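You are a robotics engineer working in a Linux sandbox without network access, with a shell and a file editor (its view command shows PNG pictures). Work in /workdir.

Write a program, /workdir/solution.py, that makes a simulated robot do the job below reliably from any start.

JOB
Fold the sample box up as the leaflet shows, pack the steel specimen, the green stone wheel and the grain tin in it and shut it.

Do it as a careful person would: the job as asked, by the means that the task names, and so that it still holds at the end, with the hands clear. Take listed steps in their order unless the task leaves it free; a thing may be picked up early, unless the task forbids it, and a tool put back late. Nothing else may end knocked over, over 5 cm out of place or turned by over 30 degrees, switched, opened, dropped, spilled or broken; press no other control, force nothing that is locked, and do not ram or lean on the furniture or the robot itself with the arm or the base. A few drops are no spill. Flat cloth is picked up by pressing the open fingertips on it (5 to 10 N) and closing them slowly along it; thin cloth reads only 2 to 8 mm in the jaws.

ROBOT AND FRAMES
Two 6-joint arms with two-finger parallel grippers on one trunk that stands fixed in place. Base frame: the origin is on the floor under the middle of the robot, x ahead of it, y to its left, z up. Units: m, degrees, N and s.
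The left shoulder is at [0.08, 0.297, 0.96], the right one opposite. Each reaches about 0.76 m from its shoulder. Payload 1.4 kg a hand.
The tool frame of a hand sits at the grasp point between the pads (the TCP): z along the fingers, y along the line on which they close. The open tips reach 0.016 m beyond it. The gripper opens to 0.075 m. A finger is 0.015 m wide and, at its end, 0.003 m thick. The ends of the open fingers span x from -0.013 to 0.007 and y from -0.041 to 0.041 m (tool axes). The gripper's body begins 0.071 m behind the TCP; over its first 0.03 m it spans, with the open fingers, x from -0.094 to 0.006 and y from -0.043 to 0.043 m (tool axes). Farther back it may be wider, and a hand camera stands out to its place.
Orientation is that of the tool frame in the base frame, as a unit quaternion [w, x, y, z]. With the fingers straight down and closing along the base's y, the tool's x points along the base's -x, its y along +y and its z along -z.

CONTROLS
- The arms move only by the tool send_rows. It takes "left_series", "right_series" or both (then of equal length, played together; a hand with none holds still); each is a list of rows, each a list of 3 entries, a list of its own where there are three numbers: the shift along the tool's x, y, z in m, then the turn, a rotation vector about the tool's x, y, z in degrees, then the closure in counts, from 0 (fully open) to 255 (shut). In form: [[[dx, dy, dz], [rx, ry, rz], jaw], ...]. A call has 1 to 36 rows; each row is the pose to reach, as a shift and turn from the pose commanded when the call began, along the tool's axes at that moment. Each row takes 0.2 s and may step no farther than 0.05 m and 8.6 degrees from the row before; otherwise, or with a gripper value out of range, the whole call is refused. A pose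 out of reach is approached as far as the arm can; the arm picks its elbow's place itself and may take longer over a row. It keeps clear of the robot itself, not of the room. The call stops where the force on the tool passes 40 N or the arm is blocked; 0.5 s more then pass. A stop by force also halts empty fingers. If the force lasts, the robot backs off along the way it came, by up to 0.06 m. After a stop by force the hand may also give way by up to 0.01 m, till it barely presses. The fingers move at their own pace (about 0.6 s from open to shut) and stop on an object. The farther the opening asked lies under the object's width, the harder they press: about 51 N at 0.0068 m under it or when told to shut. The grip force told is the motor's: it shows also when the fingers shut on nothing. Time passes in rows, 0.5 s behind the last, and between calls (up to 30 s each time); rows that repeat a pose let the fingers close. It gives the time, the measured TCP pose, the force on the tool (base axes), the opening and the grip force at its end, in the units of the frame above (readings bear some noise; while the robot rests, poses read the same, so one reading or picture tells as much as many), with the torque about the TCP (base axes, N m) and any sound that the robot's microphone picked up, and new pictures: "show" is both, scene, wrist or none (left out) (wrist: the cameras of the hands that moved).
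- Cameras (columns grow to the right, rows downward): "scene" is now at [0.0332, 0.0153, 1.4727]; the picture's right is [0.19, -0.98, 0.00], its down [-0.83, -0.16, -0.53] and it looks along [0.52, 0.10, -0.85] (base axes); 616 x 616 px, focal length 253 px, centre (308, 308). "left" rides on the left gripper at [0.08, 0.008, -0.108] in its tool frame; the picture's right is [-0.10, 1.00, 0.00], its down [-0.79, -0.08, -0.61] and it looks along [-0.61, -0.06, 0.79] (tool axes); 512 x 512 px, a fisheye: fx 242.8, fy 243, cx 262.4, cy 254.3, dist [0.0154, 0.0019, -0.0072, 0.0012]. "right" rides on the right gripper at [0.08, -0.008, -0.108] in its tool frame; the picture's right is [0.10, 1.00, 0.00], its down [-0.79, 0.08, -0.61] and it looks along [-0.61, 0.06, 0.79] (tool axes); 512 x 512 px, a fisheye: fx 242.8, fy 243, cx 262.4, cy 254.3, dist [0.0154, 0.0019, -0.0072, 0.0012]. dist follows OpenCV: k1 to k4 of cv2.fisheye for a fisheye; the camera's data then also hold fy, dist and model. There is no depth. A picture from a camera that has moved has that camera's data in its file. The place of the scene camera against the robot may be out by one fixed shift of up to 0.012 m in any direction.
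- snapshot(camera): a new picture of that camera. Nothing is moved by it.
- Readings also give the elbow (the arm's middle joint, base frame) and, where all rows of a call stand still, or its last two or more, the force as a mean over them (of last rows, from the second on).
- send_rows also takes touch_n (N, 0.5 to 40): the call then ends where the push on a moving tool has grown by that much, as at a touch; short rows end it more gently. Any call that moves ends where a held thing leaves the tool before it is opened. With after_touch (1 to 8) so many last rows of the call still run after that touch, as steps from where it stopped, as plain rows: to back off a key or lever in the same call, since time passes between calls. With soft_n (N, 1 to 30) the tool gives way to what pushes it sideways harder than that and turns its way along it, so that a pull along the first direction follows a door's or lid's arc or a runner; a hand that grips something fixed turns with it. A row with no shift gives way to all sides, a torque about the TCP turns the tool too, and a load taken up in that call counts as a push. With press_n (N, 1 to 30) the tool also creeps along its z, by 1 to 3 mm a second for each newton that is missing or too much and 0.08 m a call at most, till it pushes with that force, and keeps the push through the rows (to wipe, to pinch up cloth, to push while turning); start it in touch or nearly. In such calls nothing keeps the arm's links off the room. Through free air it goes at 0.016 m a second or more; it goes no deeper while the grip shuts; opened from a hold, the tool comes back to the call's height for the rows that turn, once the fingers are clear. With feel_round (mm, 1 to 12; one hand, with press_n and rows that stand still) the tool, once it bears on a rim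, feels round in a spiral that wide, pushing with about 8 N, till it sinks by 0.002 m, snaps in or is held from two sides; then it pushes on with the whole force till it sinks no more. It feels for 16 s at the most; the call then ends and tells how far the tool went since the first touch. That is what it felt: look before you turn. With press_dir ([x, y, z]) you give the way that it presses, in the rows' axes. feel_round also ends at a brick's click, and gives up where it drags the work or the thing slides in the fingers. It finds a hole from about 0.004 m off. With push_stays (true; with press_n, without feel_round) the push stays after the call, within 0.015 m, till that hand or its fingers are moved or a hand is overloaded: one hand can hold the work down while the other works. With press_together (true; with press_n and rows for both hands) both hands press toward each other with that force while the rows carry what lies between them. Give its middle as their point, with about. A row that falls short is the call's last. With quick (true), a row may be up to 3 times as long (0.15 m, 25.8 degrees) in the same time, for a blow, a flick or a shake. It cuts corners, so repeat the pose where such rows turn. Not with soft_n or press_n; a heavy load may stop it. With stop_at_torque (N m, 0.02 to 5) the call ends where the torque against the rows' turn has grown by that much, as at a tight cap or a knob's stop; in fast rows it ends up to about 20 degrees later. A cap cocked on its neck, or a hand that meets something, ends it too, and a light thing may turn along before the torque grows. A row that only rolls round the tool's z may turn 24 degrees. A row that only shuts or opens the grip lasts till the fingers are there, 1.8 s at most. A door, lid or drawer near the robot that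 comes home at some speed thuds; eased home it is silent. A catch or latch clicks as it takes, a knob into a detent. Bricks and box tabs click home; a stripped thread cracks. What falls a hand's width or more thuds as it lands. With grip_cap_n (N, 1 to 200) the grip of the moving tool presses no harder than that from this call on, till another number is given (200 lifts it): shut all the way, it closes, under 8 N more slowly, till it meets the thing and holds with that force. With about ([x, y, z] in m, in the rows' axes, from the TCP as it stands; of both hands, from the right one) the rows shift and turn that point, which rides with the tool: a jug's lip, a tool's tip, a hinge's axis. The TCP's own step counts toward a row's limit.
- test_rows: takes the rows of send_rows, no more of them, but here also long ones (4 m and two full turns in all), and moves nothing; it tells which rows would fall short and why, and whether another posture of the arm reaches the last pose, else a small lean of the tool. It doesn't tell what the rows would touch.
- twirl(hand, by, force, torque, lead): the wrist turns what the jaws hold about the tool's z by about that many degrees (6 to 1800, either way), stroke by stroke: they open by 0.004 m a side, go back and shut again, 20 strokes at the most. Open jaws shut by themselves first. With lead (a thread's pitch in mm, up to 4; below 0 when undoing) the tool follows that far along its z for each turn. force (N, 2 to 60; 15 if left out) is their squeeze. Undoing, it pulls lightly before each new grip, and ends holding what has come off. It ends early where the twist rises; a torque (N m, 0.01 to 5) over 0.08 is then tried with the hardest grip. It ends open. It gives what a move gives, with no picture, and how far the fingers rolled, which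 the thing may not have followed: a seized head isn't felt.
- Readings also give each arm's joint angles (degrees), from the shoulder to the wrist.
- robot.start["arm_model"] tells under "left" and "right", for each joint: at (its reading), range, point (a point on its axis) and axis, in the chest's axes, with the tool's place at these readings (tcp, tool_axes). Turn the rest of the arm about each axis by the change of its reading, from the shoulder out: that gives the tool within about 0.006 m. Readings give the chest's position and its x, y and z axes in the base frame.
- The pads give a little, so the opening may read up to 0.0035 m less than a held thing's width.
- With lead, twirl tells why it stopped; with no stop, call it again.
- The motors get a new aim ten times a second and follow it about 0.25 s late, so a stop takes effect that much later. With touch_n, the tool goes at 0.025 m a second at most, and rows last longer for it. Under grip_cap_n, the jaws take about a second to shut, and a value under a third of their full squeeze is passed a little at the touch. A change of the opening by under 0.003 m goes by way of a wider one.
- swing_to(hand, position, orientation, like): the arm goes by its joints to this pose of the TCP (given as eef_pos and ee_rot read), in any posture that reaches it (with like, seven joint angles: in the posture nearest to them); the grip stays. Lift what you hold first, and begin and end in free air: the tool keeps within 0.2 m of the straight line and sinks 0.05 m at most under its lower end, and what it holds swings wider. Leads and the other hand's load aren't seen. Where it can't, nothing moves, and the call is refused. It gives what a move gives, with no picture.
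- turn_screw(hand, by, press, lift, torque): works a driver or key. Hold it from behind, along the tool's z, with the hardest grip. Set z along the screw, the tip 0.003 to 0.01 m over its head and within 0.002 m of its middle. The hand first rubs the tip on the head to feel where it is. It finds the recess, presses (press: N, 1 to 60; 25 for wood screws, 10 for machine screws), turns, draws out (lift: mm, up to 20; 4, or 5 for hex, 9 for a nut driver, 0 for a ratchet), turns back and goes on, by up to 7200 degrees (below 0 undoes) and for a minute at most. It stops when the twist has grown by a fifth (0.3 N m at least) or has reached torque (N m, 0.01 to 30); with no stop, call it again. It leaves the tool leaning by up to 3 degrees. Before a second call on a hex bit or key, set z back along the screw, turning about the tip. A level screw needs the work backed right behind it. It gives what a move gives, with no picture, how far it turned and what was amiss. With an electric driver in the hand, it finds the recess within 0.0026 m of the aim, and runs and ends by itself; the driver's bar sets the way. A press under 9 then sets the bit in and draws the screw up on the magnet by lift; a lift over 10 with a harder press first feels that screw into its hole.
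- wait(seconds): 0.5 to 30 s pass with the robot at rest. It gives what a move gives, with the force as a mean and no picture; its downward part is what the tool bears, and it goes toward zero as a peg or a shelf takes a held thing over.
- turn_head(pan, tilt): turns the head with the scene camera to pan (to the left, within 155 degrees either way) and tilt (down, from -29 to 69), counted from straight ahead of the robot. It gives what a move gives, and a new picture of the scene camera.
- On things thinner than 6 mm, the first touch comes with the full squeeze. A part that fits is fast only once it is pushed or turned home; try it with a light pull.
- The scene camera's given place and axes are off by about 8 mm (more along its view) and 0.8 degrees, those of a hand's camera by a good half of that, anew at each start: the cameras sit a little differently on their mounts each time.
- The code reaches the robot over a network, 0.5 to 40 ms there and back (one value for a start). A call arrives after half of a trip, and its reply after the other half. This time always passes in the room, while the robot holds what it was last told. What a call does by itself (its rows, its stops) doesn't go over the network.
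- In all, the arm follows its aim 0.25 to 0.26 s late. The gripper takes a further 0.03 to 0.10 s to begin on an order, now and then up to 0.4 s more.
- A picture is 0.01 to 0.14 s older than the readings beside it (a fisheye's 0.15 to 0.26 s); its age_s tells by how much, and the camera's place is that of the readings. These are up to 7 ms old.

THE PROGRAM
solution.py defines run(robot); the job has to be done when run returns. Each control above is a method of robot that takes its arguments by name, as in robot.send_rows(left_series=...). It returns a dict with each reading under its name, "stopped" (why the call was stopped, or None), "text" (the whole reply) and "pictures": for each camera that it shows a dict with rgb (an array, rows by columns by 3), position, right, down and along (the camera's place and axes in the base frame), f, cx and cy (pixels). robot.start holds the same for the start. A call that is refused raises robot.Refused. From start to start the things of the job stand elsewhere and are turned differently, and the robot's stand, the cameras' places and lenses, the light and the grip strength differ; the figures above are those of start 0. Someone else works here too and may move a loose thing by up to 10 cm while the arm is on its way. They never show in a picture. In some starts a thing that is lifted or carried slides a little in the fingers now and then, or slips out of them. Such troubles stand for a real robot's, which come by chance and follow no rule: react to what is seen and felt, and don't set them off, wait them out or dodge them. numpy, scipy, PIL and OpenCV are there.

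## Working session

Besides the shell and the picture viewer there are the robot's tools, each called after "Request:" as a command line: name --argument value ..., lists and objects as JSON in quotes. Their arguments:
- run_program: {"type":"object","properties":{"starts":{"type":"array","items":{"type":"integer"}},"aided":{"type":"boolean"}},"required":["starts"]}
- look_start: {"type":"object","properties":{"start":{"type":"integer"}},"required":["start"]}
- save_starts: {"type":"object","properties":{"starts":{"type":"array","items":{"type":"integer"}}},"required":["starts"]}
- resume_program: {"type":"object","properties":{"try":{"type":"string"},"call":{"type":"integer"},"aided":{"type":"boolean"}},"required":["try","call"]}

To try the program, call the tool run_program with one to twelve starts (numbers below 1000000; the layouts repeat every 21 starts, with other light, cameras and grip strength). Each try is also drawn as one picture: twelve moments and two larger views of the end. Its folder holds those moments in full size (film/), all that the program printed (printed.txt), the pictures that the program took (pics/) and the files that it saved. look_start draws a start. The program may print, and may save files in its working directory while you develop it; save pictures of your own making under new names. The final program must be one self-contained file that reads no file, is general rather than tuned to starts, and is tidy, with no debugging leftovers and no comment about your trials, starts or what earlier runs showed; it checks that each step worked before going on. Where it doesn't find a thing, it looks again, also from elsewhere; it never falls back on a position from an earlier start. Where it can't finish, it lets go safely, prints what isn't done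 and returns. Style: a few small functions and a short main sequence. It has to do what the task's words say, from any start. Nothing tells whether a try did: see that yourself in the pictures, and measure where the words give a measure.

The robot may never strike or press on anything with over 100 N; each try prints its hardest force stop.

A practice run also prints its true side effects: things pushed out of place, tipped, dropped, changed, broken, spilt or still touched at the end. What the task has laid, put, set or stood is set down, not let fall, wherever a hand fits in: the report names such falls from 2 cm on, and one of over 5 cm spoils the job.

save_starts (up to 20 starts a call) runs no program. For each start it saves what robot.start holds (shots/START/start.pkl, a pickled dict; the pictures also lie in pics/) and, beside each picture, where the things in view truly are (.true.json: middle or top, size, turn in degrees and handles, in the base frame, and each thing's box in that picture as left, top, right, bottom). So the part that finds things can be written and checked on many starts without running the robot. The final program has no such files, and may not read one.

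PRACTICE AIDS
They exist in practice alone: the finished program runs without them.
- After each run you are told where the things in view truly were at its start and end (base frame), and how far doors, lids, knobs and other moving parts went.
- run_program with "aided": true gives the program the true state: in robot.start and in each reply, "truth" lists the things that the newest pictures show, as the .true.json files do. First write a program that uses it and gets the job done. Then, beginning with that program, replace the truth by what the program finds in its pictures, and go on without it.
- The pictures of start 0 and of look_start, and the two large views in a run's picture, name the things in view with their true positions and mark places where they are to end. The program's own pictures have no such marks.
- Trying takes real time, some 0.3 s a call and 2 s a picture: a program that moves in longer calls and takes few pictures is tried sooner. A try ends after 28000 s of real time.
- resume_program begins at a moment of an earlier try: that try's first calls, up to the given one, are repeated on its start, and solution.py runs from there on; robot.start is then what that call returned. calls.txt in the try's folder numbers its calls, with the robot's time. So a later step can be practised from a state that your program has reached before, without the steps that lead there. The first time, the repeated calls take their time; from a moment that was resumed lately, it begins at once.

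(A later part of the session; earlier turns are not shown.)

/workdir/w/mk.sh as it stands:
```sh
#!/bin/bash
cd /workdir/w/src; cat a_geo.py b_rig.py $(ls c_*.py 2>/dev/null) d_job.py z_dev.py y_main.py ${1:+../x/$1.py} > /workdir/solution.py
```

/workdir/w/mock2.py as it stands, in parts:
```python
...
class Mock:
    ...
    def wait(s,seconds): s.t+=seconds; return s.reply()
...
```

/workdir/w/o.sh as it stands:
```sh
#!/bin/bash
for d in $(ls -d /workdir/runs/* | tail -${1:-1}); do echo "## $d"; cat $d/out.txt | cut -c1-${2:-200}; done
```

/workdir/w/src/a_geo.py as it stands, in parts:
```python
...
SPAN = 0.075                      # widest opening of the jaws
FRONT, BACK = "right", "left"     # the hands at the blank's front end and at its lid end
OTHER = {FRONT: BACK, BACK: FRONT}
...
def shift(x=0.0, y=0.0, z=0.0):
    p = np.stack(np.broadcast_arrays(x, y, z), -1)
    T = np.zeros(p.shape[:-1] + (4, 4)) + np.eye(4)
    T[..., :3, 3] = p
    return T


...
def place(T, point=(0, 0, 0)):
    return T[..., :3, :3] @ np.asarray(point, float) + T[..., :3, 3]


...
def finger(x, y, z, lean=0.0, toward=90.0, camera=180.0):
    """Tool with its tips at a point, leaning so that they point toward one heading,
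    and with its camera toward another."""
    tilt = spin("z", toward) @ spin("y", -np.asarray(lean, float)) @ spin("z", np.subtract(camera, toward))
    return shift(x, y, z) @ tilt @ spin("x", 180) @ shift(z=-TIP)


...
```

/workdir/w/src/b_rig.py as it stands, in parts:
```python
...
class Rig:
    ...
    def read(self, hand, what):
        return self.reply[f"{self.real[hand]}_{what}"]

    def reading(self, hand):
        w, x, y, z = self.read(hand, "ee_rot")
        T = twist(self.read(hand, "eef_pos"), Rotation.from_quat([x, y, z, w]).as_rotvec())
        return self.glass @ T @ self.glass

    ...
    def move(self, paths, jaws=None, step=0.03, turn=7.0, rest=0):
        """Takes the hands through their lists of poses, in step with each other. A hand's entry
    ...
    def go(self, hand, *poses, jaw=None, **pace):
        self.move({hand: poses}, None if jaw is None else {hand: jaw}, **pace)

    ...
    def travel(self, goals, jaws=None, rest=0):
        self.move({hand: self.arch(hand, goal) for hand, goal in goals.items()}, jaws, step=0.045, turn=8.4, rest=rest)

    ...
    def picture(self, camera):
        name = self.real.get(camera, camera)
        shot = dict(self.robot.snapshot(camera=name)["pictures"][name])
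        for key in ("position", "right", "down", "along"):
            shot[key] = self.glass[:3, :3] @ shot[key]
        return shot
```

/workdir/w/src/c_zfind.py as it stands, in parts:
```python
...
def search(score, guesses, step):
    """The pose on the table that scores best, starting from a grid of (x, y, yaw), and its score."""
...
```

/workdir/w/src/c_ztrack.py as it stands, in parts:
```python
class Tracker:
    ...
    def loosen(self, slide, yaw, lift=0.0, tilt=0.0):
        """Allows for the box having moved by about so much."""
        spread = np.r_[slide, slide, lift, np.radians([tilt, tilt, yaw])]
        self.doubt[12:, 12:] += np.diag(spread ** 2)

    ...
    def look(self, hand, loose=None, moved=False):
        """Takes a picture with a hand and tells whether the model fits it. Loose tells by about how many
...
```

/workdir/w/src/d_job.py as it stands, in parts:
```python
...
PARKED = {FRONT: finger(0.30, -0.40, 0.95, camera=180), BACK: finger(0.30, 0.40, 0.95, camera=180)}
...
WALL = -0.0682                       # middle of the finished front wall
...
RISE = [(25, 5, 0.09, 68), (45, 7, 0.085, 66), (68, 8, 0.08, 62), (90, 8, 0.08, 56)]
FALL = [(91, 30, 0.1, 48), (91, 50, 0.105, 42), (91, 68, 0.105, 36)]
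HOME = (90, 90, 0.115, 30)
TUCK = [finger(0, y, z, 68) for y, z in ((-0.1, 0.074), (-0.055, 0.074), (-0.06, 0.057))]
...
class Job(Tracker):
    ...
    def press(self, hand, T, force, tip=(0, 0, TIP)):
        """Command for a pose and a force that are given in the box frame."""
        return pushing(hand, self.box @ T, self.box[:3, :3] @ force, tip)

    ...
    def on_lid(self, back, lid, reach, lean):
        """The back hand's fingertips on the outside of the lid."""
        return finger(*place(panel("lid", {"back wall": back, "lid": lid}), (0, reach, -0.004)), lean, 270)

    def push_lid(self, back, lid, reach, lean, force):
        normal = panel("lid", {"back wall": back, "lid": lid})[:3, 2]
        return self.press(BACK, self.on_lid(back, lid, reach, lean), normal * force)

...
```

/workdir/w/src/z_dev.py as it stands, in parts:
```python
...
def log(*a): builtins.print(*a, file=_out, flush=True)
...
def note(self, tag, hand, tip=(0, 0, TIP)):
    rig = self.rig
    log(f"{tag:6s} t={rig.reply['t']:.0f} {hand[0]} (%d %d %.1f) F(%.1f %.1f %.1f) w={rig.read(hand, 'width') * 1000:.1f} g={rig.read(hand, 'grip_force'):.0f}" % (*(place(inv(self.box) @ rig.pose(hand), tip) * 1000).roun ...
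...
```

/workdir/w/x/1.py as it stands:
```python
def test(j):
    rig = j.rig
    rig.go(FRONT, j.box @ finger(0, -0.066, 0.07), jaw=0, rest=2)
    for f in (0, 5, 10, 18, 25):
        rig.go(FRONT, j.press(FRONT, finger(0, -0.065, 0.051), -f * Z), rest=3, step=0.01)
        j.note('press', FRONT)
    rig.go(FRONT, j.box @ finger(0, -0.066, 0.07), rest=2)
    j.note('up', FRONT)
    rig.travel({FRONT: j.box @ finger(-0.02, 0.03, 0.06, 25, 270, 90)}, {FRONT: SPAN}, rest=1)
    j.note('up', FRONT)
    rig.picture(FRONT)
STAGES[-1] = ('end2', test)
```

```bash
cd /workdir/runs; sed -n '/==== roll/,$p' 063_start18/out.txt | grep -v "^station\|^good\|^hold " | cut -c1-170
```

```text
==== roll (call 162)
look164 r 183/7 d(-1 -1 0|-0 -0 -0) F:31/31 T:1/1 I:14/13 box(1 0) y0 z0 t0 
roll   t=292 r (0 -134 43.9) F(0.2 -0.9 -0.1) w=20.0 g=0 box(1 0) y0 z0 t0 
roll   t=294 r (0 -113 61.6) F(-1.4 -1.1 -0.4) w=30.1 g=0 box(1 0) y0 z0 t0 F=52 
roll   t=295 r (0 -88 74.0) F(0.9 -1.8 -0.5) w=39.9 g=0 box(1 0) y0 z0 t0 S=83 Ef=86 ef=85 F=70 T=5 I=16 
roll   t=296 r (1 -62 76.7) F(0.4 -1.2 0.8) w=46.0 g=0 box(1 0) y0 z0 t0 Ef=90 ef=90 F=90 
roll   t=297 r (0 -53 70.5) F(0.3 -4.2 5.5) w=46.6 g=2 box(1 0) y0 z0 t0 Ef=104 ef=101 T=14 I=26 
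roll   t=298 r (1 -48 63.4) F(0.6 -0.5 6.6) w=43.7 g=3 box(1 0) y0 z0 t0 T=31 I=28 
roll   t=299 r (1 -52 63.0) F(1.4 -0.7 5.7) w=43.7 g=2 box(1 0) y0 z0 t0 Ef=95 ef=94 I=26 
ears   t=307 l (-1 76 43.0) F(-1.5 0.5 2.4) w=74.1 g=0 box(1 0) y0 z0 t0 
drawn  t=308 l (-1 75 37.8) F(0.5 2.0 10.7) w=61.8 g=0 box(1 0) y0 z0 t0 s=85 
roll   t=310 r (0 -48 51.2) F(0.3 1.2 7.4) w=43.9 g=3 box(1 0) y0 z0 t0 ef=91 T=63 
roll   t=311 r (0 -48 38.2) F(0.4 -0.2 5.7) w=44.2 g=2 box(1 0) y0 z0 t0 S=90 s=90 T=97 
alone  t=314 r (0 -64 24.1) F(-0.0 0.2 6.1) w=43.8 g=2 box(1 0) y0 z0 t0 Ef=90 
roll   t=316 r (0 -49 22.5) F(1.0 0.2 4.5) w=35.0 g=1 box(-1 -10) y0 z0 t0 I=40 
roll   t=318 r (-2 -57 2.6) F(-1.6 -0.4 4.0) w=29.0 g=3 box(-1 -16) y0 z1 t1 I=58 
roll   t=320 r (-2 -56 1.2) F(-0.7 -2.7 7.7) w=31.1 g=14 box(-1 -16) y0 z0 t0 I=55 
==== seat (call 184)
    stopped in row 3 (right hand): the held thing left the tool; the commanded pose is now the []
    stopped in row 1 (right hand): the held thing left the tool; the commanded pose is now the []
deep   t=324 r (-1 -61 3.1) F(-0.6 -3.4 1.9) w=27.7 g=3 box(-2 -5) y0 z0 t0 I=61 
shut   t=326 r (-2 -64 4.1) F(0.9 0.9 -0.5) w=8.6 g=42 box(-4 3) y1 z1 t0 T=70 I=110 
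press  t=330 r (0 -65 48.8) F(0.6 0.2 20.3) w=0.0 g=34 box(-2 -3) y0 z0 t0 I=104 
wall   t=336 r (0 -64 23.2) F(0.0 -0.1 -0.1) w=8.4 g=50 box(-2 0) y0 z1 t0 I=110 
==== far wing (call 196)
look199 l 261/1 d(-3 3 -6|-3 1 0) T:86/70 I:94/111 B:-3/0 lid:-2/-3 box(-1 -4) y0 z16 t12 lid=-3 
gape   t=344 l (83 166 -7.2) F(0.2 1.1 -0.6) w=70.0 g=0 box(-1 -4) y0 z16 t12 B=-4 
pinch  t=346 l (78 169 4.9) F(-1.0 1.3 0.6) w=2.2 g=50 box(-3 -6) y2 z15 t12 B=-6 lid=-5 W=53 
down   t=348 l (73 171 19.6) F(-3.4 -0.7 1.5) w=2.0 g=50 box(0 0) y3 z3 t2 B=2 lid=-7 W=73 
stop   t=351 l (64 167 9.0) F(-0.6 -0.0 1.4) w=2.0 g=50 box(5 1) y-1 z1 t0 B=-2 lid=1 W=152 
held   t=356 l (64 167 8.8) F(-0.2 -0.6 0.4) w=2.0 g=50 box(5 1) y-1 z1 t0 
free   t=361 l (79 186 55.9) F(-2.5 0.0 -0.4) w=25.4 g=0 box(4 1) y0 z1 t1 B=-0 lid=-1 flap=1 W=87 
look207 l 312/26 d(-1 3 0|-0 0 -0) T:86/70 I:94/110 W:86/87 box(0 -4) y0 z1 t1 
==== near wing (call 208)
look211 l 304/46 d(-2 -4 -2|-2 -1 1) T:86/69 I:94/111 B:-1/-0 lid:-0/-0 box(0 -4) y-1 z16 t12 
gape   t=368 l (-85 164 -5.2) F(-0.5 -0.5 0.6) w=69.6 g=0 box(1 -4) y-1 z16 t13 B=-1 
pinch  t=369 l (-81 168 13.0) F(1.5 -0.3 -0.2) w=2.0 g=51 box(0 -2) y-2 z18 t13 B=-4 lid=-4 w=54 
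down   t=372 l (-69 170 20.4) F(0.7 1.9 5.4) w=2.2 g=50 box(4 3) y-3 z2 t1 B=1 w=70 
stop   t=374 l (-59 163 7.5) F(-1.6 1.0 0.6) w=2.0 g=50 box(1 0) y0 z0 t0 B=-0 lid=0 w=151 
held   t=380 l (-59 163 7.5) F(-0.4 1.5 3.0) w=2.0 g=50 box(1 0) y0 z0 t0 
free   t=384 l (-82 186 58.1) F(0.1 -0.7 -0.5) w=25.2 g=0 box(1 0) y0 z1 t0 w=85 
look219 l 246/27 d(-2 4 0|0 -0 1) T:86/70 I:94/110 w:88/85 box(1 -7) y0 z1 t0 
==== flap (call 220)
look223 l 398/22 d(-1 -3 -5|-2 0 -0) T:86/69 I:94/111 B:-1/-0 lid:1/-0 box(0 -5) y-1 z17 t13 
gape   t=392 l (-24 262 -1.7) F(0.5 -0.3 0.9) w=69.9 g=0 box(2 -5) y-1 z17 t13 
pinch  t=394 l (-26 261 15.5) F(-0.4 0.1 -0.0) w=2.3 g=50 box(3 -6) y0 z16 t12 lid=1 flap=54 
down   t=395 l (-26 255 22.4) F(-1.8 -1.3 0.3) w=2.3 g=50 box(4 -5) y0 z0 t0 lid=4 flap=69 
stop   t=398 l (-29 232 7.2) F(-1.3 0.5 1.2) w=2.3 g=50 box(4 -4) y0 z1 t0 lid=0 flap=151 
held   t=404 l (-28 232 7.2) F(0.3 0.1 1.0) w=2.3 g=50 box(3 -4) y0 z1 t0 
free   t=408 l (-38 259 65.4) F(0.8 -0.3 0.4) w=25.1 g=0 box(4 -3) y-1 z0 t0 flap=84 
look231 l 417/4 d(2 -4 0|-0 -0 -1) T:86/69 I:94/111 flap:84/84 box(0 -4) y-1 z0 t0 
==== back (call 232)
under  t=414 l (-3 217 22.5) F(1.3 -0.2 -0.3) w=0.2 g=37 box(0 -2) y0 z19 t15 
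down   t=416 l (-1 195 62.3) F(0.3 -0.2 -1.2) w=0.2 g=38 box(-1 -1) y0 z2 t1 lid=12 
rise   t=418 l (0 66 123.7) F(-0.6 2.4 0.0) w=0.2 g=37 box(0 -2) y0 z1 t1 B=86 lid=9 
left   t=423 l (-1 240 98.7) F(-1.1 -1.0 1.3) w=0.2 g=38 box(0 -3) y0 z0 t0 lid=0 
look243 r 177/117 d(-2 2 0|-0 0 -0) F:90/52 T:86/54 I:94/63 B:44/38 lid:2/0 Ef:90/85 ef:90/85 FAILED box(-1 -10) y0 z0 t0 S=87 s=87 Ef=85 ef=85 F=52 T=54 I=63 B=38 
==== steel specimen (call 244)
transfer steel specimen right lean 12 0 slack 20.0 14.0 to [ 0.359 -0.035  0.743]
grip   t=440 r (138 -173 7.0) F(-0.3 -0.9 0.5) w=19.4 g=50 box(-1 -10) y0 z0 t0 
lift   t=442 r (132 -174 66.3) F(-1.0 -1.4 -2.0) w=19.4 g=49 box(-1 -10) y0 z0 t0 
look252 r 234/61 d(-1 -28 0|0 -0 2) F:88/52 T:86/54 I:94/63 B:44/38 Ef:90/85 ef:90/85 box(0 18) y-2 z0 t0 
set    t=448 r (-4 36 10.8) F(-0.7 0.6 8.0) w=19.4 g=50 box(0 18) y-2 z0 t0 
==== green stone wheel (call 256)
transfer green stone wheel right lean 0 0 slack 22.0 15.0 to [ 0.337 -0.118  0.743]
grip   t=459 r (-22 -287 5.1) F(-0.2 0.2 0.3) w=49.0 g=50 box(0 18) y-2 z0 t0 
lift   t=461 r (-25 -285 69.9) F(-0.1 0.3 -0.8) w=49.0 g=50 box(0 18) y-2 z0 t0 
look264 r 232/38 d(1 -7 0|0 0 -1) F:89/52 T:86/54 I:94/63 B:44/38 Ef:90/85 ef:90/85 w:89/85 box(-1 25) y-1 z0 t0 
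set    t=467 r (-32 -6 53.3) F(-3.6 4.0 25.8) w=49.0 g=50 box(-1 25) y-1 z0 t0 S=90 s=90 Ef=88 ef=88 Eb=86 eb=86 F=56 T=39 I=84 
==== grain tin (call 268)
transfer grain tin left lean 36 0 slack 22.0 20.0 to [ 0.404 -0.114  0.743]
transfer grain tin left lean 36 0 slack 22.0 20.0 to [ 0.404 -0.114  0.743]
grip   t=480 l (133 545 7.7) F(-0.9 0.5 1.1) w=46.2 g=50 box(2 23) y-1 z0 t0 S=87 s=86 Ef=85 ef=84 Eb=83 eb=83 F=52 T=49 I=66 
lift   t=482 l (125 544 72.3) F(-0.2 -0.2 -0.8) w=46.2 g=50 box(2 23) y-1 z0 t0 
look278 l 166/18 d(-3 6 0|-0 -0 5) F:87/52 T:86/49 I:94/66 Ef:90/85 ef:90/84 w:89/85 box(2 6) y-3 z0 t0 
set    t=489 l (30 -8 8.2) F(-0.3 1.8 2.8) w=46.2 g=50 box(2 6) y-3 z0 t0 
==== shut (call 282)
look285 r 232/50 d(-2 -9 0|0 0 -2) F:87/50 T:86/49 I:94/66 B:42/39 lid:0/0 flap:83/88 Ef:90/84 ef:90/84 w:90/85 box(4 15) y-2 z0 t0 flap=88 
rise   t=504 l (0 67 127.5) F(-0.4 0.4 0.3) w=0.0 g=35 box(5 4) y-1 z0 t0 eb=90 B=90 lid=7 
fall   t=505 l (0 26 132.2) F(0.6 1.3 -0.5) w=0.0 g=35 box(7 -33) y0 z0 t0 F=50 
fall   t=506 l (1 -8 120.6) F(-0.4 2.1 0.2) w=0.0 g=36 box(7 -33) y0 z0 t0 lid=31 
fall   t=508 l (1 -27 96.5) F(-0.8 0.5 2.6) w=0.0 g=36 box(7 -33) y0 z0 t0 eb=94 lid=51 
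tuck   t=509 r (0 -53 70.7) F(-0.3 -1.4 -2.0) w=0.0 g=39 box(7 -33) y0 z0 t0 flap=101 
in     t=511 r (0 -57 52.8) F(1.5 -2.0 0.4) w=0.0 g=39 box(7 -33) y0 z0 t0 lid=59 flap=105 
off    t=512 r (2 -99 57.3) F(0.1 0.3 -0.2) w=0.0 g=39 box(7 -33) y0 z0 t0 lid=67 flap=81 
home   t=513 l (0 -35 67.5) F(-0.1 5.6 11.7) w=0.0 g=35 box(7 -33) y0 z0 t0 T=52 lid=72 flap=68 
left   t=520 l (3 -39 103.7) F(0.5 1.2 -0.5) w=0.0 g=36 box(6 -34) y0 z0 t0 B=87 lid=58 flap=71 
later  t=531 l (2 -40 103.9) F(-0.1 0.9 0.2) w=0.0 g=35 box(6 -34) y0 z0 t0 
==== end2 (call 299)
```

```bash
cd /workdir/runs; for s in 9 15; do echo "# $s"; sed -n '/^drawn/,/==== far wing/p' 063_start$s/out.txt | grep -v "^station\|^good\|^hold " | cut -c1-150; sed -n '/==== back/,/==== steel/p' 063_start$s/out.txt | cut -c1-200; done; echo; for d in 05[89]_start18 06[01]_start18; do echo $d; sed -n '/^alone/,/==== far wing/p' $d/out.txt | cut -c1-150; done
```

```text
# 9
drawn  t=383 l (-1 74 37.5) F(0.4 1.7 9.3) w=62.1 g=0 box(3 2) y0 z0 t0 s=88 Ef=94 eb=86 T=18 
roll   t=384 r (-1 -49 58.0) F(-1.1 -1.0 8.1) w=43.0 g=4 box(3 2) y0 z0 t0 ef=97 T=42 I=30 
roll   t=386 r (-2 -47 55.7) F(-2.0 -5.3 12.5) w=43.0 g=3 box(3 2) y0 z0 t0 ef=102 T=44 I=36 
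alone  t=389 r (-2 -61 37.5) F(-1.8 -4.3 10.5) w=43.0 g=2 box(3 2) y0 z0 t0 S=84 Ef=97 eb=82 T=58 
roll   t=390 r (0 -42 27.8) F(-0.1 0.4 5.8) w=35.6 g=2 box(3 3) y0 z0 t0 S=90 Ef=91 ef=91 T=98 I=45 
roll   t=392 r (-2 -51 6.7) F(-1.0 -0.3 5.7) w=31.1 g=2 box(2 -13) y0 z0 t0 I=56 
roll   t=393 r (-2 -50 5.5) F(-2.1 -3.0 7.2) w=30.7 g=4 box(2 -13) y0 z0 t0 
==== seat (call 232)
deep   t=395 r (2 -59 8.2) F(1.1 0.4 -0.5) w=30.6 g=3 box(8 -7) y0 z1 t1 
shut   t=397 r (0 -65 8.2) F(1.3 -0.0 0.3) w=8.4 g=52 box(2 0) y0 z1 t0 T=71 I=109 
press  t=402 r (-1 -67 52.4) F(-0.2 0.1 20.3) w=0.1 g=37 box(2 -3) y0 z0 t0 
wall   t=406 r (1 -67 24.3) F(-0.0 -0.5 0.6) w=8.3 g=52 box(2 -3) y0 z1 t0 T=69 
==== far wing (call 242)
==== back (call 278)
station [ 0.395 -0.04 ] -0.0 slack 20.0
under  t=483 l (-1 216 19.5) F(1.0 0.0 -1.1) w=0.1 g=39 box(2 -4) y0 z20 t15 
down   t=484 l (0 194 63.3) F(1.7 1.2 -1.8) w=0.1 g=38 box(4 -6) y0 z2 t1 lid=12 
rise   t=486 l (0 64 127.1) F(-0.3 1.0 0.5) w=0.1 g=39 box(3 -8) y0 z1 t0 lid=10 
left   t=492 l (-1 239 101.5) F(-1.6 -0.5 -0.3) w=0.1 g=39 box(4 -8) y0 z1 t0 lid=0 
look289 r 120/85 d(1 -1 0|-0 -0 -2) F:91/54 T:86/52 I:94/64 B:38/37 lid:1/0 Ef:90/85 ef:90/85 FAILED box(3 -10) y0 z0 t0 S=87 Ef=85 ef=85 F=54 T=52 I=64 B=37 
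==== steel specimen (call 290)
# 15
drawn  t=363 l (-2 77 37.3) F(0.1 2.0 7.0) w=62.4 g=0 box(1 -1) y0 z0 t0 s=85 
roll   t=364 r (0 -49 54.8) F(-1.2 -0.0 7.7) w=42.8 g=4 box(1 -1) y0 z0 t0 ef=92 T=64 
roll   t=365 r (0 -46 40.6) F(-0.9 -0.4 6.4) w=42.9 g=2 box(1 -1) y0 z0 t0 S=90 s=90 Eb=87 T=98 
alone  t=368 r (0 -61 26.4) F(0.1 -0.5 6.2) w=42.9 g=2 box(1 -1) y0 z0 t0 Ef=90 Eb=83 
roll   t=370 r (-2 -52 18.9) F(-0.9 1.5 4.8) w=35.2 g=1 box(-1 -15) y-1 z0 t0 I=47 
roll   t=371 r (-3 -56 7.1) F(0.6 0.1 5.1) w=31.3 g=2 box(-1 -18) y-1 z1 t0 I=54 
roll   t=373 r (-3 -57 6.3) F(0.7 -1.3 9.3) w=29.8 g=0 box(-1 -18) y-1 z0 t0 I=58 
==== seat (call 212)
deep   t=375 r (-3 -71 7.8) F(-0.5 -1.2 3.3) w=30.9 g=2 box(-1 -18) y-1 z0 t0 
shut   t=377 r (-1 -66 8.6) F(0.1 1.1 0.8) w=8.6 g=38 box(0 -2) y-1 z1 t0 T=70 I=110 
press  t=382 r (-3 -81 10.9) F(-0.1 -2.1 5.0) w=8.6 g=52 box(-2 -16) y-1 z2 t1 T=77 I=104 B=1 
wall   t=386 r (1 -68 25.7) F(-0.4 -0.2 1.6) w=8.8 g=53 box(0 -4) y-1 z1 t0 B=0 
==== far wing (call 222)
==== back (call 258)
station [ 0.35 -0.07] -0.0 slack 20.0
under  t=466 l (0 214 18.9) F(0.5 -0.2 -1.5) w=0.1 g=39 box(3 -5) y0 z20 t15 
down   t=468 l (0 194 64.9) F(1.0 2.2 -2.5) w=0.1 g=39 box(2 -5) y0 z3 t2 lid=12 
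rise   t=470 l (1 65 129.9) F(0.4 0.3 0.4) w=0.1 g=39 box(2 -7) y0 z2 t1 lid=40 
left   t=476 l (0 239 100.5) F(-1.4 -0.9 -0.3) w=0.1 g=39 box(1 -7) y0 z0 t0 lid=17 
look269 r 380/23 d(0 -2 0|-0 0 -0) T:86/77 I:94/102 B:39/29 lid:3/17 box(3 -2) y0 z0 t0 B=29 
==== steel specimen (call 270)

058_start18
alone  t=270 r (0 -66 25.7) F(-0.4 0.1 4.9) w=42.8 g=1 box(1 -3) y0 z0 t0 Ef=90 ef=90 Eb=67 eb=67 T=97 I=22 
==== seat (call 160)
roll   t=273 r (0 -41 30.1) F(-0.9 -1.2 3.7) w=46.0 g=2 box(1 -3) y0 z0 t0 I=28 
roll   t=274 r (0 -38 13.9) F(-1.1 -0.2 2.2) w=46.2 g=2 box(1 -12) y0 z0 t0 I=31 
    stopped in row 4 (right hand): the held thing left the tool; the commanded pose is now the []
close  t=277 r (1 -53 3.6) F(1.7 1.6 0.9) w=41.2 g=10 box(0 -2) y0 z0 t0 F=87 T=86 I=49 
    stopped in row 4 (right hand): the held thing left the tool; the commanded pose is now the []
    stopped in row 1 (right hand): the held thing left the tool; the commanded pose is now the []
close  t=280 r (0 -58 5.5) F(1.3 2.0 0.5) w=25.2 g=2 box(-4 3) y0 z1 t0 T=80 I=80 
    stopped in row 4 (right hand): the held thing left the tool; the commanded pose is now the []
close  t=282 r (0 -61 5.7) F(-0.6 0.6 0.5) w=15.1 g=1 box(-4 4) y0 z0 t0 T=72 I=101 
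close  t=284 r (0 -64 7.4) F(-0.7 -0.2 -0.3) w=10.4 g=1 box(-4 4) y0 z0 t0 T=77 
close  t=286 r (0 -64 7.4) F(-0.7 0.4 0.0) w=8.4 g=39 box(-3 4) y0 z1 t0 
open   t=287 r (-1 -66 10.5) F(0.2 -0.8 -0.9) w=29.6 g=0 box(-3 4) y0 z1 t0 
up     t=288 r (0 -66 75.7) F(-0.4 0.7 -0.1) w=29.6 g=0 box(-3 4) y0 z1 t0 
==== end2 (call 175)
059_start18
060_start18
alone  t=271 r (1 -56 31.7) F(-0.3 -0.5 5.4) w=42.5 g=1 box(1 3) y0 z0 t0 
roll   t=273 r (1 -36 33.1) F(0.5 1.0 3.3) w=45.9 g=1 box(1 3) y0 z0 t0 S=90 s=90 Ef=92 ef=92 T=97 
roll   t=274 r (3 -29 18.3) F(-1.9 -1.2 2.9) w=45.9 g=1 box(2 -3) y0 z0 t0 I=30 
==== seat (call 162)
deep   t=277 r (2 -55 3.8) F(0.7 -0.0 2.9) w=45.9 g=19 box(1 -5) y0 z1 t0 Ef=89 ef=89 F=85 T=82 I=42 
shut   t=278 r (-2 -66 3.9) F(0.4 -0.1 -0.2) w=35.0 g=49 box(-5 -11) y0 z1 t0 T=5 I=127 
TROUBLE the inner wall does not go home ['line 932, in seat']
061_start18
alone  t=271 r (0 -62 30.8) F(-0.4 -3.3 8.2) w=43.0 g=2 box(1 2) y0 z0 t0 s=88 T=79 
roll   t=272 r (0 -43 27.8) F(-0.2 1.3 4.8) w=35.3 g=2 box(1 2) y0 z0 t0 S=90 Ef=91 ef=91 T=98 I=39 
roll   t=274 r (-1 -55 3.4) F(-0.4 -0.3 3.5) w=31.1 g=1 box(0 -14) y0 z0 t0 I=55 
roll   t=275 r (0 -56 1.8) F(0.2 -0.2 7.8) w=30.6 g=4 box(0 -15) y0 z0 t0 F=90 
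==== seat (call 163)
deep   t=278 r (-1 -68 3.6) F(0.1 -1.8 1.4) w=30.4 g=4 box(0 -12) y0 z0 t0 
shut   t=279 r (-1 -67 4.9) F(-0.6 0.7 0.3) w=8.3 g=50 box(-4 1) y1 z1 t0 T=71 I=109 
   SOUND heard: click, click ['heard']
press  t=284 r (0 -69 47.2) F(-0.6 -1.5 18.5) w=0.0 g=35 box(-2 -1) y1 z0 t0 T=84 I=96 
wall   t=288 r (0 -67 25.4) F(0.5 0.9 0.7) w=8.8 g=50 box(-2 0) y1 z1 t0 
==== far wing (call 173)
```

```bash
cd /workdir/runs; cat 063_start4/stop.txt | cut -c1-330 | grep -v "joint angles\|elbow\|chest\|_ft_\|_width\|grip_force"; grep -v "^good\|^look0[0-3]" 063_start4/out.txt | cut -c1-140 | sed -n '/==== set out/,$p' | head -70
```

```text
t: 201.3
left_eef_pos: [0.5004, 0.1381, 0.8843]
left_ee_rot: [0.066, 0.379, 0.846, -0.37]
left hand out of reach, approached as far as the arm can: row 11 (row 11: joint 4 at its end (1 is at the shoulder); short by 0.004 m and 3.0 degrees)
right_eef_pos: [0.4855, -0.0343, 0.7557]
right_ee_rot: [0.036, -0.008, 0.892, 0.451]
left joints allow a turn about the tool's z of: [70.0, -10.0]
head pan, tilt: [-0.1, 60.0]
==== set out (call 29)
station [0.47 0.11] -0.0 slack 24.0
clearance steel specimen -0.1500160066293329
transfer steel specimen right lean 0 0 slack 22.0 21.0 to [ 0.39 -0.39  0.74]
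grip   t=70 r (-255 -177 3.0) F(0.6 -0.3 0.3) w=19.2 g=57 box(0 0) y0 z0 t0 
lift   t=72 r (-259 -177 69.0) F(-0.7 -0.9 -2.0) w=19.2 g=57 box(0 0) y0 z0 t0 
set    t=76 r (-371 -411 2.2) F(-0.6 1.4 0.7) w=19.2 g=57 box(0 0) y0 z0 t0 
clearance green stone wheel -0.060255246706540866
transfer green stone wheel right lean 0 0 slack 22.0 21.0 to [ 0.51 -0.33  0.74]
grip   t=86 r (-260 -275 4.5) F(-0.1 -0.6 1.5) w=48.9 g=56 box(0 0) y0 z0 t0 
lift   t=87 r (-261 -275 68.0) F(-0.8 0.1 -0.9) w=48.9 g=57 box(0 0) y0 z0 t0 
set    t=92 r (-238 -412 3.7) F(-1.9 0.5 1.9) w=48.9 g=57 box(0 0) y0 z0 t0 
clearance grain tin 0.0680959607289251
station [0.47 0.11] -0.0 slack 24.0
hold 38 30 270 slack 38.0
hold 10 300 180 slack 38.0
look051 r 175/2 d(-1 -1 0|-0 0 -0)  box(1 1) y0 z0 t0 
drag   t=103 r (-111 -93 3.5) F(1.6 -0.5 4.9) w=0.0 g=44 box(-62 -13) y-19 z1 t0 
drag   t=103 l (-20 101 0.3) F(0.2 -0.2 4.5) w=0.0 g=40 box(-62 -13) y-19 z1 t0 
look054 r 168/0 d(-6 -12 0|-0 -0 2)  box(1 -1) y0 z1 t0 
look055 l 283/2 d(0 0 0|0 -0 0)  box(1 -1) y-1 z1 t0 
station [0.47 0.11] -0.0 slack 24.0
hold 20 30 210 slack 38.0
hold 10 300 180 slack 40.0
look057 r 247/1 d(0 -2 0|0 0 0)  box(1 1) y-1 z1 t0 
drag   t=113 r (-17 -92 3.5) F(3.0 0.4 4.5) w=0.0 g=43 box(-3 2) y-3 z0 t0 
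drag   t=113 l (2 127 0.2) F(-1.1 1.0 4.7) w=0.0 g=40 box(-3 2) y-3 z0 t0 
look060 r 263/1 d(3 -5 0|0 0 4)  box(2 1) y0 z1 t0 
look061 l 284/3 d(0 1 0|0 -0 -0)  box(2 0) y0 z1 t0 
station [0.47 0.11] -0.0 slack 24.0
hold 20 60 210 slack 38.0
hold 10 300 180 slack 40.0
look063 r 256/1 d(0 -1 0|0 -0 0)  box(2 1) y0 z1 t0 
drag   t=122 r (-7 -95 3.1) F(0.2 -0.6 5.9) w=0.0 g=43 box(1 2) y-1 z0 t0 
drag   t=122 l (0 126 -0.2) F(-2.0 -0.1 5.7) w=0.0 g=40 box(1 2) y-1 z0 t0 
look066 r 256/2 d(2 -2 0|0 0 4)  box(3 0) y0 z1 t0 
look067 l 285/2 d(1 0 0|0 -0 -0)  box(2 0) y0 z1 t0 
station [0.47 0.11] -0.0 slack 24.0
hold 20 60 210 slack 40.0
hold 10 300 180 slack 40.0
look069 r 256/2 d(1 -1 0|0 -0 0)  box(2 1) y0 z1 t0 
drag   t=130 r (-4 -96 2.8) F(0.1 -1.1 6.0) w=0.0 g=44 box(2 1) y-1 z0 t0 
drag   t=130 l (0 123 0.3) F(-1.9 -0.4 4.2) w=0.0 g=40 box(2 1) y-1 z0 t0 
look072 r 257/1 d(1 -2 0|0 0 4)  box(3 0) y-1 z1 t0 
look073 l 285/2 d(1 0 0|0 -0 -0)  box(2 0) y-1 z1 t0 
station [0.47 0.11] -0.0 slack 24.0
hold 20 60 210 slack 42.0
hold 10 300 180 slack 40.0
look075 r 253/1 d(0 -1 0|0 -0 0)  box(2 1) y-1 z1 t0 
drag   t=138 r (-3 -98 3.2) F(0.4 -0.1 5.7) w=0.0 g=43 box(2 1) y-1 z0 t0 
drag   t=138 l (0 123 0.3) F(-0.7 0.4 4.7) w=0.0 g=40 box(2 1) y-1 z0 t0 
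look078 r 255/2 d(1 -3 0|0 0 4)  box(3 0) y-1 z1 t0 
look079 l 284/2 d(1 0 0|0 -0 -0)  box(2 0) y0 z1 t0 
station [0.47 0.11] -0.0 slack 24.0
hold 20 60 210 slack 42.0
hold 10 300 180 slack 40.0
look081 r 254/1 d(0 -1 0|0 -0 0)  box(2 1) y0 z1 t0 
drag   t=146 r (-3 -97 3.1) F(0.3 -0.4 5.6) w=0.0 g=43 box(2 1) y0 z1 t0 
drag   t=146 l (-1 125 0.1) F(-0.7 1.0 4.6) w=0.0 g=40 box(2 1) y0 z1 t0 
look084 r 256/1 d(1 -2 0|0 -0 4)  box(3 0) y-1 z1 t0 
look085 l 286/2 d(1 -1 0|0 -0 -0)  box(3 0) y0 z1 t0 
==== handle (call 86)
hold 10 300 180 slack 39.0
look089 r 120/0 d(0 -1 0|-0 0 -0)  box(3 1) y0 z0 t0 
push   t=157 r (-8 -164 -0.2) F(-0.3 -7.4 2.5) w=75.0 g=0 box(3 2) y0 z0 t0 
top    t=158 r (-7 -165 3.5) F(2.5 -2.5 -0.3) w=75.0 g=0 box(3 2) y0 z0 t0 F=2 
off    t=160 r (-5 -183 8.3) F(1.4 -0.4 0.0) w=75.0 g=0 box(3 2) y0 z0 t0 F=1 T=1 
push   t=164 r (-6 -163 0.3) F(2.3 -4.7 3.6) w=75.0 g=0 box(3 2) y0 z0 t0 I=1 
top    t=165 r (-6 -152 43.9) F(-1.6 -4.7 0.0) w=75.0 g=0 box(3 2) y0 z0 t0 F=18 T=11 I=10 
off    t=168 r (-5 -184 20.3) F(1.9 0.8 -1.2) w=75.0 g=0 box(3 2) y0 z0 t0 F=4 T=1 I=1 
```

```bash
cd /workdir/runs; grep -h "^room" 063_start*/out.txt | cut -c1-150; sed -n '/==== handle/,$p' 063_start4/out.txt | cut -c1-140 | sed -n '10,40p'; grep -h "^station" 063_start{9,15,18}/out.txt | awk '{printf "%s ", $NF} END {print ""}'
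```

```text
room 0.19499999999999998 -0.66 0.585 [ 0.569 -0.103  0.74 ] -9.826818147475034 0.8549469
room 0.19999999999999998 -0.64 0.605 [ 0.575 -0.081  0.74 ] -9.789509033302348 0.8535272
room 0.22499999999999998 -0.555 0.705 [0.619 0.061 0.74 ] -16.19170989608368 0.72848815
room 0.205 -0.555 0.71 [0.598 0.064 0.74 ] -16.120746191850984 0.7249109
room 0.32499999999999996 -0.48 0.755 [0.718 0.219 0.74 ] 3.4152826762160533 0.88401544
room 0.32999999999999996 -0.495 0.745 [0.72  0.207 0.74 ] 3.5086127035213712 0.88367444
room 0.31499999999999995 -0.79 0.435 [ 0.707 -0.118  0.74 ] 6.096992421707397 0.92824984
room 0.31 -0.8 0.425 [ 0.701 -0.126  0.74 ] 6.154316874478871 0.9331253
look099 r 256/6 d(0 1 0|0 -0 -0) F:4/4 T:0/1 I:0/1 box(3 1) y0 z0 t0 
push   t=174 r (-8 -162 1.0) F(-1.8 -6.8 3.7) w=75.0 g=0 box(3 2) y0 z0 t0 
top    t=175 r (-7 -163 5.4) F(-0.5 -4.6 -0.1) w=75.0 g=0 box(3 2) y0 z0 t0 F=6 
off    t=178 r (-6 -184 8.0) F(1.9 0.3 -0.5) w=75.0 g=0 box(3 2) y0 z0 t0 F=4 
push   t=181 r (-7 -162 1.3) F(-1.9 -5.9 1.6) w=75.0 g=0 box(3 2) y0 z0 t0 
top    t=183 r (-7 -148 44.5) F(-0.5 -3.7 -1.1) w=75.0 g=0 box(3 2) y0 z0 t0 F=22 T=10 I=9 
off    t=185 r (-4 -183 20.5) F(0.7 1.2 -0.2) w=75.0 g=0 box(3 2) y0 z0 t0 F=7 T=1 I=1 
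look109 r 247/7 d(0 1 0|0 -0 -0) F:7/7 T:1/1 I:1/1 box(3 2) y0 z0 t0 
down   t=189 r (-3 -184 1.1) F(-2.3 -0.8 3.2) w=74.9 g=0 box(3 2) y0 z0 t0 
under  t=191 r (-3 -153 5.0) F(-2.1 -0.2 -0.3) w=75.0 g=0 box(3 2) y0 z0 t0 
in     t=192 r (0 -146 3.4) F(1.5 -0.1 -1.8) w=75.0 g=0 box(3 2) y0 z0 t0 F=8 
press  t=195 r (10 -138 6.5) F(0.6 2.2 12.1) w=2.2 g=57 box(3 1) y0 z0 t0 F=-0 T=9 I=26 
pinch  t=196 r (11 -138 8.8) F(1.1 1.4 5.1) w=2.2 g=57 box(3 1) y0 z0 t0 
free   t=197 r (11 -138 8.9) F(0.1 1.0 4.8) w=2.2 g=57 box(3 1) y0 z1 t0 
==== far side (call 117)
station [0.41 0.05] 28.0 slack 9.0
station [0.41 0.05] 21.0 slack 26.0
    row 11 (row 11: joint 4 at its end (1 is at the shoulder); short by 0.004 m and 3.0 degree ['left hand out of reach, approached as far a
TROUBLE row 11 (row 11: joint 4 at its end (1 is at the shoulder); short by 0.004 m and 3.0 degrees) ['line 1154, in fold_side', 'line 1130,
23.0 23.0 23.0 23.0 23.0 23.0 23.0 17.0 31.0 22.0 16.0 22.0 25.0 22.0 14.0 23.0 22.0 22.0 26.0 24.0 26.0 26.0 20.0 25.0 25.0 25.0 25.0 17.0 27.0 26.0 22.0 22.0 22.0 22.0 21.0 20.0 23.0 24.0 24.0 23.0 23.0 25.0 26.0 20.0 24.0 24.0 24.0 23.0 22.0 24.0 24.0 22.0 22.0 22.0 23.0 24.0 13.0 22.0 22.0 27.0 25.0 20.0 
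```

View /workdir/runs/063_start15/film.png

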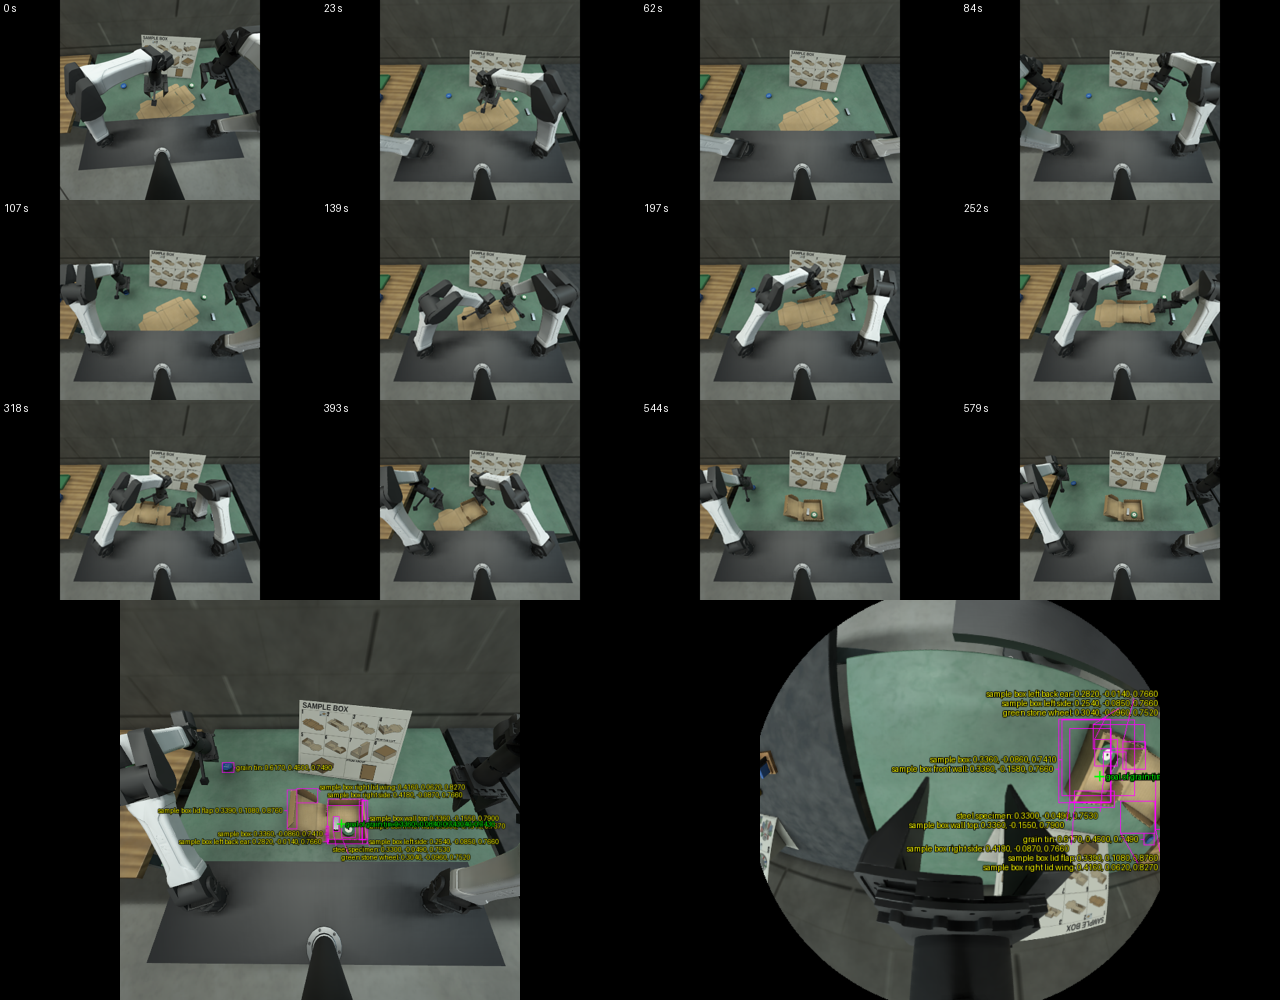

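```bash
cd /workdir/w; cat > ed.py <<'E'
class Ed:
    def __init__(s,p): s.p='/workdir/w/src/'+p; s.s=open(s.p).read()
    def __call__(s,a,b):
        assert s.s.count(a)==1,(s.s.count(a),a)
        s.s=s.s.replace(a,b); open(s.p,'w').write(s.s)
    def method(s,name,new):
        import re
        m=re.search(r'^    def '+name+r'\(.*?(?=^    def |^class |^def |^# -----|^    # -----|\Z)',s.s,re.S|re.M); assert m,name
        s.s=s.s[:m.start()]+(new.strip('\n')+'\n\n' if new.strip() else '')+s.s[m.end():]; open(s.p,'w').write(s.s)
E
python3 - <<'E'
from ed import Ed
d=Ed('d_job.py')
d.method('shut','''
    def shut(self):
        rig = self.rig
        rig.travel({BACK: PARKED[BACK]})
        rig.travel({FRONT: self.box @ finger(0, WALL - 0.03, 0.1, 20)}, {FRONT: SPAN}, rest=1)
        self.loosen(0.004, 2)
        self.look(FRONT, {"back wall": 8, "lid": 8}, moved=True)
        behind = self.box @ shift(y=0.07) @ self.on_lid(*RISE[1])
        rig.travel({FRONT: self.box @ shift(z=0.03) @ STEADY, BACK: shift(z=0.12) @ behind}, dict.fromkeys(OTHER, 0))
        rig.move({FRONT: [self.box @ STEADY, self.press(FRONT, STEADY, -8 * Z)], BACK: [behind, behind]})
        self.note("steady", FRONT)
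        rig.go(BACK, *(self.push_lid(*p, 1.5) for p in RISE[1:]), rest=1)
        self.note("rise", BACK)
        for p in FALL[:2]:
            rig.go(BACK, self.push_lid(*p, 1.7), rest=1)
            self.note("fall", BACK)
        rig.go(FRONT, self.box @ shift(z=0.005) @ STEADY, self.box @ TUCK[0], step=0.02)
        rig.go(BACK, self.push_lid(*FALL[2], 1.7), rest=1)
        self.note("fall", BACK)
        rig.picture(FRONT)
        rig.go(FRONT, self.press(FRONT, TUCK[1], 2.5 * Y), step=0.015, rest=1)
        self.note("tuck", FRONT)
        rig.move({FRONT: [self.press(FRONT, TUCK[2], 2.5 * Y)], BACK: [self.push_lid(91, 79, 0.105, 34, 3)]}, step=0.008, rest=1)
        self.note("in", FRONT)
        rig.go(FRONT, self.box @ shift(y=-0.04) @ TUCK[2])
        self.note("off", FRONT)
        rig.go(BACK, self.push_lid(*HOME, 6), step=0.012, rest=2)
        self.note("home", BACK)
        rig.wait(4)
        rig.go(BACK, self.push_lid(*HOME, 0.1), self.box @ shift(z=0.06) @ self.on_lid(*HOME), step=0.012)
        self.note("left", BACK)
        rig.wait(10)
        self.note("later", BACK)
        rig.picture(FRONT)
''')
d('TUCK = [','STEADY = finger(0, -0.063, 0.053, 62)\nTUCK = [')
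z=Ed('z_dev.py')
z("> 0.8 + 0.02 * abs(a)","> (0.9 if n in ('wall top', 'inner wall', 'lid', 'back wall') else 0.8 + 0.02 * abs(a))")
E
cat > x/3.py <<'E'
STAGES = [s if s[0] != 'grain tin' else ('grain tin', lambda j: None) for s in STAGES]
def oor(j):
    rig = j.rig; h = FRONT; rig.travel({h: PARKED[h]}, rest=2); P = rig.sent[h]; log('before', place(rig.reading(h)), place(P))
    try: rig.go(h, shift(0.25, -0.2, 0.1) @ P, rest=2)
    except Trouble as e: log(e)
    log('out', place(rig.reading(h)), place(shift(0.25, -0.2, 0.1) @ P)); rig.sent[h] = shift(0.25, -0.2, 0.1) @ P
    rig.go(h, P, rest=2); log('after', place(rig.reading(h)))
STAGES += [('oor', oor)]
E
./mk.sh 3
```

```text
(no output)
```

Request:
resume_program --try "063_start15" --call 294 --aided true

```text
start 15: the program ran to its end; ended at 579 s after 28 calls; force stops 0; side effects: sample box lid is still touched; picture: runs/064_start15/film.png
truly, at the start (base frame, m): sample box middle [0.311, -0.112, 0.741], turned 27.0 degrees; steel specimen middle [0.331, -0.358, 0.75], turned -171.0 degrees; sample box inside top [0.311, -0.111, 0.743], turned 27.0 degrees; green stone wheel middle [0.443, -0.287, 0.749], turned -59.0 degrees; grain tin middle [0.479, 0.284, 0.749], turned 106.0 degrees; sample box back wall middle [0.268, -0.027, 0.741], turned to -0.0 degrees (shut 90.0, open 0.0); sample box lid middle [0.226, 0.053, 0.741], turned to -0.0 degrees (shut 90.0, open 0.0); sample box right back ear middle [0.362, 0.02, 0.741], turned to 0.0 degrees (shut 90.0, open 0.0); sample box right lid wing middle [0.31, 0.099, 0.741], turned to 0.0 degrees (shut 90.0, open 0.0); sample box left back ear middle [0.174, -0.076, 0.741], turned to 0.0 degrees (shut 90.0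, open 0.0); sample box left lid wing middle [0.14, 0.013, 0.741], turned to 0.0 degrees (shut 90.0, open 0.0); sample box lid flap middle [0.187, 0.13, 0.741], turned to 0.0 degrees (shut 90.0, open 0.0); sample box right side middle [0.405, -0.064, 0.741], turned to -0.0 degrees (shut 90.0, open 0.0); sample box left front ear middle [0.262, -0.247, 0.741], turned to -0.0 degrees (shut 90.0, open 0.0); sample box left side middle [0.217, -0.161, 0.741], turned to 0.0 degrees (shut 90.0, open 0.0); sample box wall top middle [0.368, -0.222, 0.741], turned to -0.0 degrees (shut 90.0, open 0.0)
truly, at the end (base frame, m): sample box middle [0.336, -0.086, 0.741], turned -1.0 degrees; steel specimen middle [0.33, -0.049, 0.753], turned -5.0 degrees; sample box inside top [0.336, -0.084, 0.743], turned -1.0 degrees; green stone wheel middle [0.304, -0.096, 0.752], turned 8.0 degrees; grain tin middle [0.54, 0.436, 0.749], turned 103.0 degrees; sample box lid flap middle [0.336, -0.136, 0.835], turned to 88.2 degrees (shut 90.0, open 0.0); sample box lid middle [0.337, -0.068, 0.821], turned to 67.9 degrees (shut 90.0, open 0.0); sample box wall top middle [0.336, -0.155, 0.79], turned to 81.1 degrees (shut 90.0, open 0.0); sample box left lid wing middle [0.259, -0.078, 0.806], turned to 87.5 degrees (shut 90.0, open 0.0); sample box right lid wing middle [0.414, -0.08, 0.806], turned to 87.8 degrees (shut 90.0, open 0.0); sample box inner wall middle [0.336, -0.151, 0.767], turned to 98.0 degrees (shut 90.0, open 0.0); sample box front wall middle [0.336, -0.158, 0.766], turned to 89.5 degrees (shut 90.0, open 0.0); sample box left front ear middle [0.283, -0.154, 0.766], turned to 89.6 degrees (shut 90.0, open 0.0); sample box right front ear middle [0.388, -0.155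, 0.766], turned to 89.6 degrees (shut 90.0, open 0.0); sample box left side middle [0.255, -0.085, 0.766], turned to 89.5 degrees (shut 90.0, open 0.0); sample box right side middle [0.418, -0.087, 0.766], turned to 89.5 degrees (shut 90.0, open 0.0)
truly, parts that move: sample box back wall turns from 90 (shut) to 0 (open) degrees: -0 at the start, -7.1 to 90.5 on the way, 90.5 at the end; sample box lid turns from 90 (shut) to 0 (open) degrees: -0 at the start, -7 to 92.4 on the way, 67.9 at the end; sample box right back ear turns from 90 (shut) to 0 (open) degrees: 0 at the start, -27.8 to 142.5 on the way, 82.9 at the end; sample box right lid wing turns from 90 (shut) to 0 (open) degrees: 0 at the start, 0 to 152.3 on the way, 87.8 at the end; sample box left back ear turns from 90 (shut) to 0 (open) degrees: 0 at the start, -27.7 to 141.9 on the way, 90 at the end; sample box left lid wing turns from 90 (shut) to 0 (open) degrees: 0 at the start, 0 to 150 on the way, 87.5 at the end; sample box lid flap turns from 90 (shut) to 0 (open) degrees: 0 at the start, 0 to 150.7 on the way, 88.2 at the end; sample box right side turns from 90 (shut) to 0 (open) degrees: -0 at the start, -0 to 148.5 on the way, 89.5 at the end
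```

```bash
cd /workdir/w; ./o.sh 1 170
```

```text
## /workdir/runs/064_start15
==== grain tin (call 295)
==== shut (call 296)
look299 r 346/19 d(1 1 0|-0 0 -0) T:86/78 I:94/101 B:38/29 lid:4/17 box(1 -4) y0 z0 t0 S=89 s=89 Ef=90 ef=90 Eb=83 eb=83 F=90 T=78 I=101 B=29 lid=17 flap=83 W=87 w=85 
   SOUND heard: click, click ['heard']
steady t=539 r (-1 -66 50.4) F(-0.2 1.1 8.1) w=0.0 g=40 box(1 -4) y0 z0 t0 T=81 I=98 
rise   t=541 l (-2 63 129.4) F(-0.5 1.6 -0.2) w=0.0 g=39 box(1 -4) y0 z0 t0 lid=32 
fall   t=542 l (-2 23 133.9) F(0.6 0.6 0.6) w=0.0 g=39 box(1 -4) y0 z0 t0 
fall   t=544 l (-2 -6 115.2) F(-0.0 1.9 -0.3) w=0.0 g=39 box(1 -4) y0 z0 t0 lid=46 
fall   t=546 l (-3 -24 89.3) F(1.1 0.7 0.8) w=0.0 g=40 box(1 -4) y0 z0 t0 eb=90 B=90 lid=65 
tuck   t=548 r (0 -55 72.4) F(0.4 -0.7 -1.2) w=0.0 g=40 box(1 -4) y0 z0 t0 flap=112 
in     t=550 r (-1 -58 57.4) F(0.3 -1.6 -0.6) w=0.0 g=40 box(1 -4) y0 z0 t0 lid=76 
off    t=551 r (-2 -99 60.5) F(-0.7 0.2 -0.3) w=0.0 g=40 box(1 -4) y0 z0 t0 flap=98 
home   t=552 l (-3 -31 41.7) F(-1.8 3.1 4.1) w=0.0 g=39 box(1 -4) y0 z0 t0 lid=92 flap=89 w=88 
left   t=559 l (0 -40 107.6) F(-0.6 0.8 -1.0) w=0.0 g=39 box(1 -4) y0 z0 t0 lid=68 
later  t=570 l (0 -40 108.3) F(-0.6 0.8 -0.1) w=0.0 g=39 box(1 -4) y0 z0 t0 
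==== end2 (call 316)
==== oor (call 318)
before [ 0.285 -0.4    0.966] [ 0.285 -0.401  0.968]
    row 5 (row 5: joint 4 at its end (1 is at the shoulder); short by 0.029 m and 1.0 degrees) ['right hand out of reach, approached as far as the arm can: row 5 (row 5: 
row 5 (row 5: joint 4 at its end (1 is at the shoulder); short by 0.029 m and 1.0 degrees)
out [ 0.357 -0.484  0.977] [ 0.535 -0.601  1.068]
    row 10 (row 10: the arm would meet the robot's body; short by 0.023 m and 0.0 degrees) ["right hand out of reach, approached as far as the arm can: row 10 (row 10: th
TROUBLE row 10 (row 10: the arm would meet the robot's body; short by 0.023 m and 0.0 degrees) ['line 317, in go', 'line 283, in move', 'line 313, in send']
```

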